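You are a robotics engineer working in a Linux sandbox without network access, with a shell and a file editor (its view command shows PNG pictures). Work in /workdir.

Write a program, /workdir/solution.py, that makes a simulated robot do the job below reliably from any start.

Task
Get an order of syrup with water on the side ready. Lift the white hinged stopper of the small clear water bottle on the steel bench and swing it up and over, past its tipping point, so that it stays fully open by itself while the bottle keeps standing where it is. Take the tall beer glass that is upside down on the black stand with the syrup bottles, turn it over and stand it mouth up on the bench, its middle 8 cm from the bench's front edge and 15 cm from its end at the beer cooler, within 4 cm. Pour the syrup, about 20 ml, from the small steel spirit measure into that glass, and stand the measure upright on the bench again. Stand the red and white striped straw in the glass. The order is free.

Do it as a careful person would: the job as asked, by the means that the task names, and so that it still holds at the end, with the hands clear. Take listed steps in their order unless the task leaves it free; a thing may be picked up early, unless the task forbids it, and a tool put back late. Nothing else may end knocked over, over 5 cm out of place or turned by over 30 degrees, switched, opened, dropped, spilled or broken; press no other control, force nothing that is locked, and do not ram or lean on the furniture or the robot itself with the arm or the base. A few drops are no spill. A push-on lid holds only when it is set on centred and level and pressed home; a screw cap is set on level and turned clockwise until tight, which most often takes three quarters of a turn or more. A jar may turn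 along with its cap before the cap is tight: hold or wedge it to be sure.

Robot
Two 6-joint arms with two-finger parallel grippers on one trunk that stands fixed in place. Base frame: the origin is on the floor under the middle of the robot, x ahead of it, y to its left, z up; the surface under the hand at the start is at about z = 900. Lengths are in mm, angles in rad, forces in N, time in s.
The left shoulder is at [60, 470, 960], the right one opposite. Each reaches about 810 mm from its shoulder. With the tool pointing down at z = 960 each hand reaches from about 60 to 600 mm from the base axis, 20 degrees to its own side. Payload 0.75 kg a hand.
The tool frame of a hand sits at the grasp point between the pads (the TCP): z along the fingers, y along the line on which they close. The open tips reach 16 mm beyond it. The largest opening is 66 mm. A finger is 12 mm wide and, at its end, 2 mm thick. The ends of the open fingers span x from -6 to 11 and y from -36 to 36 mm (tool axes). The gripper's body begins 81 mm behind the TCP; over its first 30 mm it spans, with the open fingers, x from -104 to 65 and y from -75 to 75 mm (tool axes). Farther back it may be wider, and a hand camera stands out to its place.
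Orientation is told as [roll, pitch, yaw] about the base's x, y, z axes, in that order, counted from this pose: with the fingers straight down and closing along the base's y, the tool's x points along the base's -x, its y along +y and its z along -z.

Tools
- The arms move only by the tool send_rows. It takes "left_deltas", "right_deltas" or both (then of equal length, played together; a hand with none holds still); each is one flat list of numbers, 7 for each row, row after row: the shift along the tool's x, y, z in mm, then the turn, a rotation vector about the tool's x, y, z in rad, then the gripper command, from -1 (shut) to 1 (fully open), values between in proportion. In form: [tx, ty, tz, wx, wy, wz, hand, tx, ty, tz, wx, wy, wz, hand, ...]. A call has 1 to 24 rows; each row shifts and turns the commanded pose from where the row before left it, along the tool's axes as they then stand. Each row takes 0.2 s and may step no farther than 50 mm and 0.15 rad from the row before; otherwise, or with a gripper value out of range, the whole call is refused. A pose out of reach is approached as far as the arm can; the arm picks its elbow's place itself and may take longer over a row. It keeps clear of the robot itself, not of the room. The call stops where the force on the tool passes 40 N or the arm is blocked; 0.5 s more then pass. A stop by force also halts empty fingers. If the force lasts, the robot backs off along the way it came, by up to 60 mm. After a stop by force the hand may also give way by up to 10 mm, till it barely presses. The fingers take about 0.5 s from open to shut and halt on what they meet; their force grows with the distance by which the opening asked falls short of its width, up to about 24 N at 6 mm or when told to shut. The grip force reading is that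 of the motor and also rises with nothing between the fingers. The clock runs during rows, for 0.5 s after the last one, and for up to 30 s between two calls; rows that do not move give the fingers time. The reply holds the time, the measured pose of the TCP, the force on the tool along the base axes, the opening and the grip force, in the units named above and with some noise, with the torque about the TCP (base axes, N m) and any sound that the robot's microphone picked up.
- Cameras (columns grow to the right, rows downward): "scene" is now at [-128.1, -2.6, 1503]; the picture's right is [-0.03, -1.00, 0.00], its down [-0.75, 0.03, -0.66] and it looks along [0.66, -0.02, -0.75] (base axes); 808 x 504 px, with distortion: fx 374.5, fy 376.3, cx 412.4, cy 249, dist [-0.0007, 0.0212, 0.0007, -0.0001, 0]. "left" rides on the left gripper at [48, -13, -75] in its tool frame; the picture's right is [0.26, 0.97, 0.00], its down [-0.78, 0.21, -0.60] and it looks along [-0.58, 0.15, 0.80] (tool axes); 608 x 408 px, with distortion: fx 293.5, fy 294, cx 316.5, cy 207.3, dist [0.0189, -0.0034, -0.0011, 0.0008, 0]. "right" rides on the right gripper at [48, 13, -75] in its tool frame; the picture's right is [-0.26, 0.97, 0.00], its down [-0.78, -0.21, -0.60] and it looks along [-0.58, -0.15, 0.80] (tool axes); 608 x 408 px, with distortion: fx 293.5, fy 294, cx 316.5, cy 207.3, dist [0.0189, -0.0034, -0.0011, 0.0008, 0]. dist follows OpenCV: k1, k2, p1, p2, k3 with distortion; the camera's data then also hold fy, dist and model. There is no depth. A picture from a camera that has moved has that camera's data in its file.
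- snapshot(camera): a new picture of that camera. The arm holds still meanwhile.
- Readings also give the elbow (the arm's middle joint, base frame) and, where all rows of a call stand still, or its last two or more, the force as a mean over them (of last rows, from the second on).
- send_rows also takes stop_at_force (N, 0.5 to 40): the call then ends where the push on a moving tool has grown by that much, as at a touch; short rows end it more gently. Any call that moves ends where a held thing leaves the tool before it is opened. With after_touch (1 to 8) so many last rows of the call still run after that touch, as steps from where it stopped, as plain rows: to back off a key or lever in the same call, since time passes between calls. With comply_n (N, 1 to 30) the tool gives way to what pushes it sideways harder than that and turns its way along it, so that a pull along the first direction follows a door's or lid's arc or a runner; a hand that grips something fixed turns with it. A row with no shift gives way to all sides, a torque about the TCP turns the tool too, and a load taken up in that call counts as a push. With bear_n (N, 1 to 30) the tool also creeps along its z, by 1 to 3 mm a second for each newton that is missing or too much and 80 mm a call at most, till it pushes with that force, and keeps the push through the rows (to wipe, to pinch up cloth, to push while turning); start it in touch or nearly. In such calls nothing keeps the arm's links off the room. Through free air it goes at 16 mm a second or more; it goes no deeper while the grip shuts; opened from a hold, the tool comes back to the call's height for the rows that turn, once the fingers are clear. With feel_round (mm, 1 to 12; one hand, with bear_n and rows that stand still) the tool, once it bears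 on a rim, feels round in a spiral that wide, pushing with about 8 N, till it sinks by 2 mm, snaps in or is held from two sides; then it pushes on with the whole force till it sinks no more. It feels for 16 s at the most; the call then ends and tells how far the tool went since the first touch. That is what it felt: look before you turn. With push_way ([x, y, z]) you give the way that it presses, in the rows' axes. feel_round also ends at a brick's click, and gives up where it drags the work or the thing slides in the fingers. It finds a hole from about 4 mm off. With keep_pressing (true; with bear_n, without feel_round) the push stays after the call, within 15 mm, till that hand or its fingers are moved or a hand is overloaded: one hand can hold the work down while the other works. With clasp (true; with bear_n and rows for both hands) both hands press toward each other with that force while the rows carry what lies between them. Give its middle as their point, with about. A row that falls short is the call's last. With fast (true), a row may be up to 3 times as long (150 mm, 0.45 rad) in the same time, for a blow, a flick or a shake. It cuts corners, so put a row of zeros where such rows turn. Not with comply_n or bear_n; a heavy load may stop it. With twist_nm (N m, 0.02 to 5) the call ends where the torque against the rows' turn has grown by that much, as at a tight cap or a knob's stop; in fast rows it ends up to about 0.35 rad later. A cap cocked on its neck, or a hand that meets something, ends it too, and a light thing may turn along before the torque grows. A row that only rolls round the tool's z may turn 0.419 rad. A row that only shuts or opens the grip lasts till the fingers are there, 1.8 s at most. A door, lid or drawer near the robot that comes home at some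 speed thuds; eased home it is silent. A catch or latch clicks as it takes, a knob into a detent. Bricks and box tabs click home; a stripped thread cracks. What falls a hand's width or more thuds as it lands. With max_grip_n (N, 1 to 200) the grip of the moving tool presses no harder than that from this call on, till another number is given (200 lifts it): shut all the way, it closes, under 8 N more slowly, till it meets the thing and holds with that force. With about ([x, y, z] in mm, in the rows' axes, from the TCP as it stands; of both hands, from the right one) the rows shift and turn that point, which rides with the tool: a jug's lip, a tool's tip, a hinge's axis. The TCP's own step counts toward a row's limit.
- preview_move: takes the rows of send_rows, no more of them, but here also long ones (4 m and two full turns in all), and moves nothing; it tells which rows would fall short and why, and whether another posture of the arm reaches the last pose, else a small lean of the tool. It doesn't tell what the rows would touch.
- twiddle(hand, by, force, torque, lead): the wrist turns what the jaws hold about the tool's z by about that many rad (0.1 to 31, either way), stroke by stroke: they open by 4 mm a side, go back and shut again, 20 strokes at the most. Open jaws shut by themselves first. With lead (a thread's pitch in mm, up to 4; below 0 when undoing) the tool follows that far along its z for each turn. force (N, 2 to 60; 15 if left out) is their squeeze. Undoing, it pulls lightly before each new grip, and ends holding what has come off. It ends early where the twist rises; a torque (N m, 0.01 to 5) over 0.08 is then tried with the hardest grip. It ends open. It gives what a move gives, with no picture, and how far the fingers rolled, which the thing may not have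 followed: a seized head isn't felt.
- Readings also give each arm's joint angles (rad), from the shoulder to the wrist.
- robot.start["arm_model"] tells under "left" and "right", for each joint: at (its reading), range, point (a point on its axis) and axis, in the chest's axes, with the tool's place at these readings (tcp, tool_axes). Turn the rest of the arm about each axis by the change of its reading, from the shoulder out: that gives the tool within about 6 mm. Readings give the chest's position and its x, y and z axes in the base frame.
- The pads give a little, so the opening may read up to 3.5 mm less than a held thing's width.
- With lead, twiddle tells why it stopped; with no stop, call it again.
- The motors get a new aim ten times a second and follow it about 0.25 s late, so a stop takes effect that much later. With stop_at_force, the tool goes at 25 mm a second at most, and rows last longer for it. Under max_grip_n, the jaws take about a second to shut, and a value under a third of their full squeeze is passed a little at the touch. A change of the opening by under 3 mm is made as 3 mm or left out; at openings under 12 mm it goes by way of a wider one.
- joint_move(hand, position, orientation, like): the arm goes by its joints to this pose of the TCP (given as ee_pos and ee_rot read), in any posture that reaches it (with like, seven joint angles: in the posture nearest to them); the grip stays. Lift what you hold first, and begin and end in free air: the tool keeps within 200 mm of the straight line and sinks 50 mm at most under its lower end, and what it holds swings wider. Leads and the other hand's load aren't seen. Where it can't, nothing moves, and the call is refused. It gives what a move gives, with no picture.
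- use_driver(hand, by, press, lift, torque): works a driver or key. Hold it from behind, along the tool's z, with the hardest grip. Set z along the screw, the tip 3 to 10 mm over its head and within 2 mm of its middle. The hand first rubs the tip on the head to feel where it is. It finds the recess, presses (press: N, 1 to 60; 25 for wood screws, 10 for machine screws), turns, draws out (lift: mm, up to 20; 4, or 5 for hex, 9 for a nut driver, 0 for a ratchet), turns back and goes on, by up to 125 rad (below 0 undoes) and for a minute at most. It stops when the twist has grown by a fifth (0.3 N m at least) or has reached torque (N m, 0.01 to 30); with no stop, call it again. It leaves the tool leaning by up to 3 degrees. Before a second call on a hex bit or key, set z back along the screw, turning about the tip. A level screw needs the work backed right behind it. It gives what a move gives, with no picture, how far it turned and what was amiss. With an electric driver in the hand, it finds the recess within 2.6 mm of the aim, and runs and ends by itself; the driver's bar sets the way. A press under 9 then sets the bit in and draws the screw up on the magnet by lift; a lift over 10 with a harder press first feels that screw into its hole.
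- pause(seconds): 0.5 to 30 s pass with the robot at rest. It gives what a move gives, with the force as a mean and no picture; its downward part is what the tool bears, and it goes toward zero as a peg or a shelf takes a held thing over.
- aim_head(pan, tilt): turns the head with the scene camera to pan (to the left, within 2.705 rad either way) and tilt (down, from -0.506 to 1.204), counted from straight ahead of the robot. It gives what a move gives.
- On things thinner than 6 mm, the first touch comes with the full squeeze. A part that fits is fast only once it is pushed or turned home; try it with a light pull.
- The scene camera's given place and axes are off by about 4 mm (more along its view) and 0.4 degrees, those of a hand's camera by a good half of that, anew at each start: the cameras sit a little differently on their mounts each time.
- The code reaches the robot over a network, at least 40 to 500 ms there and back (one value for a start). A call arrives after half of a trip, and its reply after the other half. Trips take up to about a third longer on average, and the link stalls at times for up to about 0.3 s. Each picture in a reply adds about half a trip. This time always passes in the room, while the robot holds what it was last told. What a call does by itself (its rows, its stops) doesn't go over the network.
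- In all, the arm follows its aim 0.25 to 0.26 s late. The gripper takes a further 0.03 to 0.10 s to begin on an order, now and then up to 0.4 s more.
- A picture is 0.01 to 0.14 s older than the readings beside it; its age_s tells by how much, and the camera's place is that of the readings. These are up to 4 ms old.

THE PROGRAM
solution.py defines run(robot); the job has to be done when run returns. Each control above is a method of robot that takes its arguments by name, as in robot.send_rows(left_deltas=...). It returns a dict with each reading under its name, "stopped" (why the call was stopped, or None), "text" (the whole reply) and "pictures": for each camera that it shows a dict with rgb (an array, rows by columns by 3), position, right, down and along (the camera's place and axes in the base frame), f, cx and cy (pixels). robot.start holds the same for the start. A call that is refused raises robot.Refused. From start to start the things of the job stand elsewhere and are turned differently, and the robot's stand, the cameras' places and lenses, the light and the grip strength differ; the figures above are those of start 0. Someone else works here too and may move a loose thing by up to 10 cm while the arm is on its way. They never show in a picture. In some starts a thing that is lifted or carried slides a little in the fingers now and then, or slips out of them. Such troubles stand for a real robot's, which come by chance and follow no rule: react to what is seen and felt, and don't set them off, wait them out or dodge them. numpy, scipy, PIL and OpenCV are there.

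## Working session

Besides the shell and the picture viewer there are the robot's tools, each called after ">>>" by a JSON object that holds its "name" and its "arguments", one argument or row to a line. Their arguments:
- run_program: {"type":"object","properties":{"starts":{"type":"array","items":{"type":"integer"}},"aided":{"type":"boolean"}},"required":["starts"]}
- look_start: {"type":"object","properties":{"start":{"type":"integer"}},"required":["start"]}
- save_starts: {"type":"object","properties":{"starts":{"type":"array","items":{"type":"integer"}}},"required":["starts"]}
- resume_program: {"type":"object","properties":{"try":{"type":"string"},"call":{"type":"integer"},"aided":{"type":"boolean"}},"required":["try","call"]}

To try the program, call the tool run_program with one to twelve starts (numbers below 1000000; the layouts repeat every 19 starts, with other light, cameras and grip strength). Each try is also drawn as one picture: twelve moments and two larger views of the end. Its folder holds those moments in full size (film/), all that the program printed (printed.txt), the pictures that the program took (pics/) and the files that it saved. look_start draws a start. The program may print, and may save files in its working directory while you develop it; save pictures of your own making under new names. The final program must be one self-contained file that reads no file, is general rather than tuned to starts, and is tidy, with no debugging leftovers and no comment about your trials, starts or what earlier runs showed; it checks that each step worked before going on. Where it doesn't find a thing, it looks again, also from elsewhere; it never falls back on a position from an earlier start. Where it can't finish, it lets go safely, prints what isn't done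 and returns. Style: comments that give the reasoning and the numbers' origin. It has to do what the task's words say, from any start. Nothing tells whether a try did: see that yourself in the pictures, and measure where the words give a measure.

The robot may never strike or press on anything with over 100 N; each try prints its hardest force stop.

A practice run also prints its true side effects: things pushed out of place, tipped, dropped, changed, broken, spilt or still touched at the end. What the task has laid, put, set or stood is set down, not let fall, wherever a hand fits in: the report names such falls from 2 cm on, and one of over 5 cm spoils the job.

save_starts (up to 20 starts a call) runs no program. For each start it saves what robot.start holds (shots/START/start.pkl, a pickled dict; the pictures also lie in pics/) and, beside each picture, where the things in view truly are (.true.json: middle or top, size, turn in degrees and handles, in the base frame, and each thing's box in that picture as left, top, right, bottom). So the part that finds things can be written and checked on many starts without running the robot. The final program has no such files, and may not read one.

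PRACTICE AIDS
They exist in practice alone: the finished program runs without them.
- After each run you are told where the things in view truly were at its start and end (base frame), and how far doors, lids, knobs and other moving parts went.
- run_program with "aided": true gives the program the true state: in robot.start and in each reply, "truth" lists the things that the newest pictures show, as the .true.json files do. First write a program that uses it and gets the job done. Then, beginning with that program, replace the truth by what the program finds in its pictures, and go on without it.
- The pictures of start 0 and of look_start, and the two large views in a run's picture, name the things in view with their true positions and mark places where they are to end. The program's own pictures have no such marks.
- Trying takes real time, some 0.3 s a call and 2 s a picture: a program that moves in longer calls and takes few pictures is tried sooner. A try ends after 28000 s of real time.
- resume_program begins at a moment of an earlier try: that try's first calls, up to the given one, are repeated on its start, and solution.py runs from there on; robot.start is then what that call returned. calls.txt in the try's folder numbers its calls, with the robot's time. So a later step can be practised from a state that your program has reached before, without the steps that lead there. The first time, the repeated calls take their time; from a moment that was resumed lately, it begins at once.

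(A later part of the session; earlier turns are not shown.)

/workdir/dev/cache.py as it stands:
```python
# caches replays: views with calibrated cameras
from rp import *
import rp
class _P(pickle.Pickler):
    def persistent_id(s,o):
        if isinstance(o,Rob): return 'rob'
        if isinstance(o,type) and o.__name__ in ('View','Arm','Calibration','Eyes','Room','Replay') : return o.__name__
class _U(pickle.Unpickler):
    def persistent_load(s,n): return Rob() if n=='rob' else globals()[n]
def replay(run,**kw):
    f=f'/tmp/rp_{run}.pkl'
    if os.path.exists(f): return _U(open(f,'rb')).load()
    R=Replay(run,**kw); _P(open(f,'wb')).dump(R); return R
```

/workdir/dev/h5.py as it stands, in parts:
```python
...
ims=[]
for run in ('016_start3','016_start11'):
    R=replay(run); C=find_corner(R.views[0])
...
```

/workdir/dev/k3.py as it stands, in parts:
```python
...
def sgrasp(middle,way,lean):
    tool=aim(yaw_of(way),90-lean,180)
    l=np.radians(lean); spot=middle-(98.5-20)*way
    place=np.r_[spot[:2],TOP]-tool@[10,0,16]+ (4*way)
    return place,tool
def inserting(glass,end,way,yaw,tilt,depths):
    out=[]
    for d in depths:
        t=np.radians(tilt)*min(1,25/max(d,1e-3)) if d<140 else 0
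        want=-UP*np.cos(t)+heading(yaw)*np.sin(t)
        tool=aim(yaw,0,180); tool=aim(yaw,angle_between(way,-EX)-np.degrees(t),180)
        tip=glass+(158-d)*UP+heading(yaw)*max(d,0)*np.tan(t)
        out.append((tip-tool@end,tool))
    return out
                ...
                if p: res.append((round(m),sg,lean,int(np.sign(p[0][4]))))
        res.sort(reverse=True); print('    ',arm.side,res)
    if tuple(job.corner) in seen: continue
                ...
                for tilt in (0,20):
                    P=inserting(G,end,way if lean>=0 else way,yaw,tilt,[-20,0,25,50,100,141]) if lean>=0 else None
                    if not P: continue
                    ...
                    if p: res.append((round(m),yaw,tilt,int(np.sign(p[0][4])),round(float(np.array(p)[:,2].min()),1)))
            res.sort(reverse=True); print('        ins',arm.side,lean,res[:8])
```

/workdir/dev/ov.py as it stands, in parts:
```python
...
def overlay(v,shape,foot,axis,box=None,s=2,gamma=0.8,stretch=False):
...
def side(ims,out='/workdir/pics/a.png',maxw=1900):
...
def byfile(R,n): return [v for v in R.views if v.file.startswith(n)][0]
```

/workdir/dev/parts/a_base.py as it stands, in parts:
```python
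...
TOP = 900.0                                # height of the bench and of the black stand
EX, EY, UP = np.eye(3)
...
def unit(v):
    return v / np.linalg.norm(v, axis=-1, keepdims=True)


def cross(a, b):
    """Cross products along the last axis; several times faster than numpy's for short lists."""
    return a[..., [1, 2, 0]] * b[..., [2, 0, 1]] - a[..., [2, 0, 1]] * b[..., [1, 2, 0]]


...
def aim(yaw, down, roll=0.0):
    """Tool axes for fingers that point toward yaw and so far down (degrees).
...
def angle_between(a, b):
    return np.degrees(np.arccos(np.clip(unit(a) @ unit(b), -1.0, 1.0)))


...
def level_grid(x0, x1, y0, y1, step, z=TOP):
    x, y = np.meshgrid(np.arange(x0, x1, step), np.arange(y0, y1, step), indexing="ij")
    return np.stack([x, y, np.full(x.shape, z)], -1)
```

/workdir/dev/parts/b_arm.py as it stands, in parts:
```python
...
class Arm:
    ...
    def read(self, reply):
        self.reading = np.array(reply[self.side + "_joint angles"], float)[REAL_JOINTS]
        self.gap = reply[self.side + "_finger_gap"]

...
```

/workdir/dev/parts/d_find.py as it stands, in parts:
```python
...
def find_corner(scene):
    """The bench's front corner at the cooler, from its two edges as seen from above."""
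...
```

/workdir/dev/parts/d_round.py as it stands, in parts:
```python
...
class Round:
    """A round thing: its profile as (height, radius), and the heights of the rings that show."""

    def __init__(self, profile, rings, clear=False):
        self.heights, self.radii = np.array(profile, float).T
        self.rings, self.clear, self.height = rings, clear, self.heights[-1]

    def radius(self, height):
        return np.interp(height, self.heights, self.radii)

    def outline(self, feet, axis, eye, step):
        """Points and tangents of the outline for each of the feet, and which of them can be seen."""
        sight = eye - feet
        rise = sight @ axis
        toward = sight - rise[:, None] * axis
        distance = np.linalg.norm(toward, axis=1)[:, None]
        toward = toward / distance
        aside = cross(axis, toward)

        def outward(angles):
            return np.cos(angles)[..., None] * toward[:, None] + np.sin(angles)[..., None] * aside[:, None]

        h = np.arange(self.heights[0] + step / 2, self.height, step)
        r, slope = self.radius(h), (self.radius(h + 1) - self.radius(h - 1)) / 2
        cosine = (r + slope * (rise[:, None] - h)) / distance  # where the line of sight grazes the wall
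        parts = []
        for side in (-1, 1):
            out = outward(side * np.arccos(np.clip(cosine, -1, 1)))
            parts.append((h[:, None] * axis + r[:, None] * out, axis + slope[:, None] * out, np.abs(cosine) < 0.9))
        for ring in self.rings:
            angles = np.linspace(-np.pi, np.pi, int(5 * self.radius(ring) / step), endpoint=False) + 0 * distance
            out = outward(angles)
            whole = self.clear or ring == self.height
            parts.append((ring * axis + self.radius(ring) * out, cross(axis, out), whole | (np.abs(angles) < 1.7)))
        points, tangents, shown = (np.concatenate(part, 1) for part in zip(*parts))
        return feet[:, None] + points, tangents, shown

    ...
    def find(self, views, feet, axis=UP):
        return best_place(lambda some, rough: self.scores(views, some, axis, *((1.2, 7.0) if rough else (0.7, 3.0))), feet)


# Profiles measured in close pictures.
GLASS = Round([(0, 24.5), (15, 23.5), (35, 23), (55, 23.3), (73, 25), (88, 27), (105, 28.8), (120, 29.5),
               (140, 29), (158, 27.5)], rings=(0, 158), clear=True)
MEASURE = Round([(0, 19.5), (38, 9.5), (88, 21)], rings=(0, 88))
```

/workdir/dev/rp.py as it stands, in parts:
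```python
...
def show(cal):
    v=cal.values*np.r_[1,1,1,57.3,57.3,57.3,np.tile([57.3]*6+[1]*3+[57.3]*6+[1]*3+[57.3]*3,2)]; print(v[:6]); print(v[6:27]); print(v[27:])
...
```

```bash
cd /workdir/dev; sed -i 's/tool=aim(yaw_of(way),90-lean,180)/tool=aim(yaw_of(way),90-lean,0)/; s/for lean in (0,20,-20):\n            g=sgrasp(W/X/' k3.py; python3 - <<'E'
s=open('k3.py').read()
s=s.replace("tool=aim(yaw,0,180); tool=aim(yaw,angle_between(way,-EX)-np.degrees(t),180)","tool=aim(yaw,np.degrees(np.arctan2(way[2],-way[0])-t),180)")
s=s.replace(" if lean>=0 else None","").replace("way if lean>=0 else way","way").replace("res[:8]","res[:6]")
s=s.replace("place=np.r_[spot[:2],TOP]-tool@[10,0,16]+ (4*way)","place=np.r_[spot[:2],TOP]-tool@[10 if lean>0 else -4,0,16]")
s=s.replace("print('    ',arm.side,res)","print('    ',arm.side,[r[:3] for r in res if r[0]>5])").replace("res.sort(reverse=True); print('        ins'","res.sort(key=lambda r:(-r[0],-r[4])); print('        ins'")
open('k3.py','w').write(s)
E
python3 k3.py | cut -c1-170 | grep -v '\[\]'
```

```text
0 [260. 240.] [  53. -272.] yaw -31
     left [(22, 1, 20), (15, 1, 0), (12, 1, -20)]
     right [(22, 1, 20), (15, 1, 0), (12, 1, -20)]
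        ins left 0 [(21, -60, 20, 1, 2.3), (21, -45, 20, 1, 2.3), (21, -75, 20, 1, 2.2), (21, -30, 20, 1, 2.2), (21, -90, 20, 1, 2.0), (21, -15, 20, 1, 2.0)]
        ins left 20 [(23, -75, 20, 1, 2.0), (23, -30, 20, 1, 2.0), (23, -90, 20, 1, 1.9), (23, -15, 20, 1, 1.8), (23, -75, 0, 1, 1.6), (23, -30, 0, 1, 1.6)]
        ins left -20 [(10, -75, 20, 1, 2.3), (10, -60, 20, 1, 2.3), (10, -45, 20, 1, 2.3), (10, -30, 20, 1, 2.2), (10, -90, 20, 1, 2.1), (10, -60, 0, 1, 2.1)]
        ins right 0 [(21, 60, 20, 1, 1.7), (21, 75, 20, 1, 1.7), (21, 45, 20, 1, 1.6), (21, 30, 20, 1, 1.5), (21, 45, 0, 1, 1.3), (21, 15, 20, 1, 1.2)]
        ins right 20 [(23, 45, 20, 1, 1.5), (23, 30, 20, 1, 1.3), (23, 15, 20, 1, 1.0), (23, 45, 0, 1, 0.9), (23, 30, 0, 1, 0.6), (19, 90, 0, 1, 0.8)]
        ins right -20 [(10, 45, 20, 1, 1.7), (10, 75, 20, 1, 1.7), (10, 90, 20, 1, 1.6), (10, 30, 20, 1, 1.5), (10, 75, 0, 1, 1.5), (10, 45, 0, 1, 1.4)]
1 [260. 290.] [ 118. -392.] yaw 169
     right [(30, -1, 20), (30, -1, 0), (16, -1, -20)]
        ins left 0 [(21, -60, 20, 1, 2.4), (21, -45, 20, 1, 2.4), (21, -75, 20, 1, 2.3), (21, -30, 20, 1, 2.3), (21, -90, 20, 1, 2.1), (21, -15, 20, 1, 2.1)]
        ins left 20 [(23, -75, 20, 1, 2.1), (23, -30, 20, 1, 2.1), (23, -15, 20, 1, 2.0), (23, -90, 20, 1, 1.9), (23, 0, 20, 1, 1.8), (23, -75, 0, 1, 1.7)]
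        ins left -20 [(10, -60, 20, 1, 2.4), (10, -30, 20, 1, 2.4), (10, -75, 20, 1, 2.3), (10, -90, 20, 1, 2.2), (10, -60, 0, 1, 2.2), (10, -45, 0, 1, 2.2)]
        ins right 0 [(21, 60, 20, 1, 1.5), (21, 75, 20, 1, 1.5), (21, 45, 20, 1, 1.4), (21, 30, 20, 1, 1.2), (21, 45, 0, 1, 0.9), (21, 15, 20, 1, 0.7)]
        ins right 20 [(23, 45, 20, 1, 1.2), (23, 30, 20, 1, 1.0), (17, 75, 0, 1, 0.6), (15, 75, 20, 1, 1.3), (15, 60, 0, 1, 0.6), (13, 60, 20, 1, 1.3)]
        ins right -20 [(10, 75, 20, 1, 1.5), (10, 45, 20, 1, 1.4), (10, 90, 20, 1, 1.4), (10, 60, 0, 1, 1.3), (10, 30, 20, 1, 1.2), (10, 45, 0, 1, 1.2)]
2 [260. 340.] [  19. -438.] yaw 102
     left [(30, -1, 20), (30, -1, 0)]
     right [(30, 1, 20), (30, 1, 0), (30, 1, -20), (30, -1, 20), (30, -1, 0), (30, -1, -20)]
        ins left 0 [(21, -60, 20, 1, 2.4), (21, -30, 20, 1, 2.4), (21, -75, 20, 1, 2.3), (21, -15, 20, 1, 2.3), (21, -90, 20, 1, 2.1), (21, -60, 0, 1, 2.1)]
        ins left 20 [(23, -60, 20, 1, 2.3), (23, -30, 20, 1, 2.3), (23, -75, 20, 1, 2.1), (23, -15, 20, 1, 2.1), (23, -90, 20, 1, 1.9), (23, 0, 20, 1, 1.9)]
        ins left -20 [(10, -60, 20, 1, 2.5), (10, -30, 20, 1, 2.5), (10, -75, 20, 1, 2.4), (10, -15, 20, 1, 2.4), (10, -60, 0, 1, 2.3), (10, -30, 0, 1, 2.3)]
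        ins right 0 [(21, 45, 20, 1, 1.1), (21, 30, 20, 1, 0.8), (18, 60, 20, 1, 1.2), (18, 75, 20, 1, 1.2), (13, 75, 0, 1, 0.7), (12, 60, 0, 1, 0.7)]
        ins right 20 [(23, 45, 20, 1, 0.9), (23, 30, 20, 1, 0.4), (14, 60, 20, 1, 1.0), (13, 75, 20, 1, 1.0), (11, 90, 20, 1, 0.9)]
        ins right -20 [(10, 60, 20, 1, 1.2), (10, 75, 20, 1, 1.2), (10, 45, 20, 1, 1.1), (10, 90, 20, 1, 1.1), (10, 30, 20, 1, 0.8), (10, 45, 0, 1, 0.8)]
3 [310. 340.] [ 121. -384.] yaw -7
     left [(30, 1, 20)]
     right [(30, 1, 20), (30, 1, 0)]
        ins left 0 [(21, -45, 20, 1, 2.4), (21, -30, 20, 1, 2.4), (21, -60, 20, 1, 2.3), (21, -15, 20, 1, 2.3), (21, -75, 20, 1, 2.1), (21, 0, 20, 1, 2.1)]
        ins left 20 [(23, -60, 20, 1, 2.1), (23, -15, 20, 1, 2.1), (23, -75, 20, 1, 2.0), (23, 0, 20, 1, 1.9), (23, -90, 20, 1, 1.8), (23, -60, 0, 1, 1.7)]
        ins left -20 [(10, -60, 20, 1, 2.4), (10, -30, 20, 1, 2.4), (10, -15, 20, 1, 2.3), (10, -75, 20, 1, 2.2), (10, -60, 0, 1, 2.2), (10, -45, 0, 1, 2.2)]
        ins right 0 [(21, 45, 20, 1, 1.0), (21, 30, 20, 1, 0.7), (18, 75, 20, 1, 1.1), (14, 60, 20, 1, 1.1), (11, 90, 20, 1, 0.9)]
        ins right 20 [(23, 45, 20, 1, 0.7), (17, 75, 20, 1, 0.8), (11, 90, 20, 1, 0.5)]
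        ins right -20 [(10, 75, 20, 1, 1.1), (10, 45, 20, 1, 1.0), (10, 90, 20, 1, 0.9), (10, 30, 20, 1, 0.7), (10, 45, 0, 1, 0.6), (7, 75, 0, 1, 0.7)]
4 [260. 290.] [  63. -430.] yaw 12
     right [(30, 1, 20), (30, 1, 0), (30, 1, -20), (18, -1, -20)]
5 [260. 290.] [  62. -453.] yaw -11
     right [(30, 1, 20), (30, 1, 0), (30, 1, -20), (30, -1, 20), (30, -1, 0), (30, -1, -20)]
6 [260. 290.] [  65. -252.] yaw 8
     left [(30, 1, 20), (30, 1, 0), (20, 1, -20)]
     right [(30, 1, 20), (30, 1, 0)]
7 [260. 340.] [ 159. -433.] yaw -167
     right [(30, -1, 20), (30, -1, 0), (30, -1, -20)]
8 [310. 290.] [  44. -405.] yaw -133
     right [(30, -1, 20), (30, -1, 0), (30, -1, -20)]
        ins left 0 [(21, -60, 20, 1, 2.3), (21, -30, 20, 1, 2.3), (21, -75, 20, 1, 2.1), (21, -15, 20, 1, 2.1), (21, -90, 20, 1, 1.9), (21, -60, 0, 1, 1.9)]
        ins left 20 [(23, -60, 20, 1, 2.1), (23, -30, 20, 1, 2.1), (23, -75, 20, 1, 2.0), (23, -15, 20, 1, 2.0), (23, -90, 20, 1, 1.7), (23, 0, 20, 1, 1.7)]
        ins left -20 [(10, -60, 20, 1, 2.3), (10, -30, 20, 1, 2.3), (10, -75, 20, 1, 2.2), (10, -15, 20, 1, 2.2), (10, -60, 0, 1, 2.1), (10, -30, 0, 1, 2.1)]
        ins right 0 [(21, 45, 20, 1, 1.3), (21, 75, 20, 1, 1.3), (21, 30, 20, 1, 1.1), (21, 45, 0, 1, 0.8), (21, 15, 20, 1, 0.6), (19, 75, 0, 1, 0.9)]
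        ins right 20 [(23, 45, 20, 1, 1.1), (23, 30, 20, 1, 0.9), (18, 75, 20, 1, 1.2), (11, 90, 20, 1, 1.0)]
        ins right -20 [(10, 45, 20, 1, 1.3), (10, 75, 20, 1, 1.3), (10, 90, 20, 1, 1.2), (10, 30, 20, 1, 1.1), (10, 75, 0, 1, 1.1), (10, 45, 0, 1, 1.0)]
9 [310. 290.] [  59. -465.] yaw -141
     right [(30, -1, 20), (30, -1, 0), (30, -1, -20)]
10 [260. 290.] [  25. -430.] yaw 96
     left [(30, -1, 20)]
     right [(30, 1, 20), (30, 1, 0), (30, 1, -20), (30, -1, 20), (30, -1, 0), (30, -1, -20)]
11 [360. 290.] [ 139. -446.] yaw -39
     right [(28, -1, -20), (19, 1, 20), (19, 1, 0), (19, 1, -20)]
        ins left 0 [(21, -45, 20, 1, 2.2), (21, -30, 20, 1, 2.2), (21, -60, 20, 1, 2.1), (21, -75, 20, 1, 2.0), (21, -15, 20, 1, 2.0), (21, -60, 0, 1, 1.8)]
        ins left 20 [(23, -60, 20, 1, 2.0), (23, -15, 20, 1, 1.9), (23, -75, 20, 1, 1.8), (23, 0, 20, 1, 1.7), (23, -90, 20, 1, 1.5), (23, -60, 0, 1, 1.5)]
        ins left -20 [(10, -60, 20, 1, 2.2), (10, -30, 20, 1, 2.2), (10, -15, 20, 1, 2.1), (10, -75, 20, 1, 2.0), (10, -30, 0, 1, 2.0), (10, -60, 0, 1, 1.9)]
        ins right 0 [(21, 45, 20, 1, 1.2), (21, 75, 20, 1, 1.2), (21, 30, 20, 1, 1.0), (18, 45, 0, 1, 0.6), (11, 90, 20, 1, 0.9)]
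        ins right 20 [(23, 30, 20, 1, 0.8), (21, 45, 20, 1, 1.0), (20, 75, 20, 1, 0.9), (11, 90, 20, 1, 0.6)]
        ins right -20 [(10, 45, 20, 1, 1.2), (10, 75, 20, 1, 1.2), (10, 30, 20, 1, 1.0), (10, 45, 0, 1, 0.9), (10, 90, 20, 1, 0.9), (10, 75, 0, 1, 0.8)]
12 [310. 290.] [  61. -336.] yaw 152
     left [(30, -1, 20), (30, -1, 0)]
     right [(30, -1, 20), (30, -1, 0), (21, -1, -20)]
13 [360. 290.] [  84. -329.] yaw -123
     right [(30, -1, 20), (17, -1, 0)]
14 [260. 240.] [  57. -452.] yaw -164
     right [(30, 1, -20), (30, -1, 20), (30, -1, 0), (30, -1, -20), (17, 1, 0)]
15 [260. 290.] [  37. -309.] yaw 76
     left [(30, 1, -20), (19, -1, -20)]
     right [(30, 1, 20), (30, 1, 0), (30, 1, -20), (19, -1, -20)]
16 [260. 290.] [  37. -398.] yaw -90
     left [(22, 1, 20), (22, 1, 0)]
     right [(30, -1, 20), (30, -1, 0), (30, -1, -20), (23, 1, -20), (22, 1, 0)]
17 [260. 290.] [  75. -431.] yaw -7
     right [(30, 1, 20), (30, 1, 0), (30, 1, -20), (26, -1, -20), (24, -1, 20), (24, -1, 0)]
18 [360. 290.] [  60. -394.] yaw 174
     right [(30, -1, 20), (30, -1, 0), (30, -1, -20)]
```

```bash
cd /workdir/dev; python3 - <<'E'
p='parts/d_round.py'; s=open(p).read()
s=s.replace('''    """A round thing: its profile as (height, radius), and the heights of the rings that show."""
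''','''    """A round thing: its profile and the rings that show on it, both as (height, radius)."""
''')
s=s.replace('''        for ring in self.rings:
            angles = np.linspace(-np.pi, np.pi, int(5 * self.radius(ring) / step), endpoint=False) + 0 * distance
            out = outward(angles)
            whole = self.clear or ring == self.height
            parts.append((ring * axis + self.radius(ring) * out, cross(axis, out), whole | (np.abs(angles) < 1.7)))
''','''        for height, radius in self.rings:
            angles = np.linspace(-np.pi, np.pi, int(5 * radius / step), endpoint=False) + 0 * distance
            out = outward(angles)
            whole = self.clear | ((height == self.height) & (rise > height))[:, None]  # else only its near half
            parts.append((height * axis + radius * out, cross(axis, out), whole | (np.abs(angles) < 1.6)))
''')
s=s.replace('''

# Profiles measured''','''
    def refine(self, view, foot, axis=UP, reach=8.0):
        """The foot near this one, in all three directions, that fits one close picture best.

        A hand's camera sits fast on the hand, so this is true to the fingers in any posture.
        """
        sight = unit(foot + self.height / 2 * axis - view.place)
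        aside = unit(cross(sight, axis))
        frame = np.array([1.5 * sight, aside, cross(sight, aside)])  # depth shows least
        for blur, cell, count in ((2.0, reach / 5, 11), (1.0, 0.5, 7)):
            feet = foot + (np.indices((count,) * 3).reshape(3, -1).T - count // 2) * cell @ frame
            scores = self.scores([view], feet, axis, blur, 3.0)
            foot = feet[scores.argmax()]
        return foot, scores.max()


# Profiles measured''')
s=s.replace("rings=(0, 158), clear=True","rings=[(0, 24.5), (13, 22), (158, 27.5)], clear=True").replace("rings=(0, 88))","rings=[(0, 19.5), (88, 21)])")
open(p,'w').write(s)
E
rm /tmp/rp_*; cat > h6.py <<'E'
from ov import *
sets=[]
for run,ns,up in(('016_start3',('002','082','086','094'),('120',(399,183))),('016_start11',('002','089','094','100'),('128',(441.3,140.8)))):
    R=replay(run); C=find_corner(R.views[0]); V=[byfile(R,n) for n in ns]
    st=C+level_grid(235, 400, 85, 230, 3.0, GLASS.height).reshape(-1, 3)
    b,s=GLASS.find(V[:2],st,-UP); print(b,s)
    for v in V[1:]: sets.append([v,b.copy(),-UP,b.copy()])
    g=np.r_[up[1],900.]; sets.append([byfile(R,up[0]),g.copy(),UP,g.copy()])
def refit():
    for t in sets:
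        t[1],s=GLASS.refine(t[0],t[3],t[2]); print('  ',t[0].file,t[1]-t[3],round(s,2))
def total(x):
    GLASS.radii[:]=x[:10]; GLASS.rings=[(0,x[10]),(x[11],x[12]),(158,27.5)]
    return -np.mean([GLASS.scores([t[0]],t[1][None],t[2],0.8,2.0)[0] for t in sets])+0.02*((x[7]-29.5)**2)+0.003*np.sum((x[:10]-x0[:10])**2)
x0=np.r_[GLASS.radii,24.5,13,22]; x=x0.copy()
for it in range(3):
    refit()
    x=minimize(total,x,method='Powell',options=dict(xtol=0.05,ftol=1e-3,direc=np.eye(13)*0.3)).x; print(total(x),x)
refit()
side([overlay(t[0],GLASS,t[1],t[2],s=1.8,stretch=True) for t in sets])
E
python3 h6.py | grep -v match
```

```text
[ 594.2  493.7 1058. ] 0.4750501126984989
[ 636.2  453.3 1058. ] 0.48184162132417935
   082_left.png [ 4.49  8.05 -3.11] 0.4
   086_left.png [ 2.85  3.09 -0.57] 0.48
   094_left.png [ 2.07  2.51 -1.71] 0.47
   120_left.png [ 0.94 -1.68 -2.53] 0.26
   089_left.png [ 3.63  6.51 -1.37] 0.44
   094_left.png [6.36 4.06 4.31] 0.48
   100_left.png [ 0.19  0.19 -0.45] 0.53
   128_left.png [-0.08  0.01 -1.61] 0.33
-0.45937022604341793 [25.21 24.23 23.05 23.61 25.12 26.7  28.42 29.5  29.   27.5  23.98 12.3  22.6 ]
   082_left.png [ 3.04  3.41 -2.06] 0.4
   086_left.png [3.51 3.66 0.27] 0.52
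   094_left.png [ 2.07  2.51 -1.71] 0.53
   120_left.png [-2.45 -1.4  -0.04] 0.27
   089_left.png [ 1.5   2.   -0.79] 0.46
   094_left.png [ 0.68 -0.03 -1.44] 0.57
   100_left.png [0.59 0.61 0.32] 0.6
   128_left.png [ 0.66 -0.06 -1.71] 0.36
-0.4804452305709785 [25.55 24.38 23.27 23.7  25.35 26.75 28.4  29.49 29.   27.5  24.   12.19 22.63]
   082_left.png [ 3.04  3.41 -2.06] 0.41
   086_left.png [3.51 3.66 0.27] 0.53
   094_left.png [ 2.49  2.89 -1.01] 0.54
   120_left.png [-2.45 -1.4  -0.04] 0.27
   089_left.png [ 1.89  2.51 -1.17] 0.47
   094_left.png [ 0.68 -0.03 -1.44] 0.57
   100_left.png [0.59 0.61 0.32] 0.61
   128_left.png [ 1.4  -0.12 -1.82] 0.36
-0.48125127807718315 [25.56 24.41 23.3  23.75 25.36 26.75 28.4  29.49 29.   27.5  23.98 12.18 22.67]
   082_left.png [ 3.04  3.41 -2.06] 0.41
   086_left.png [3.51 3.66 0.27] 0.53
   094_left.png [ 2.49  2.89 -1.01] 0.54
   120_left.png [-2.45 -1.4  -0.04] 0.27
   089_left.png [ 1.89  2.51 -1.17] 0.47
   094_left.png [ 0.68 -0.03 -1.44] 0.57
   100_left.png [0.59 0.61 0.32] 0.61
   128_left.png [ 1.4  -0.12 -1.82] 0.36
```

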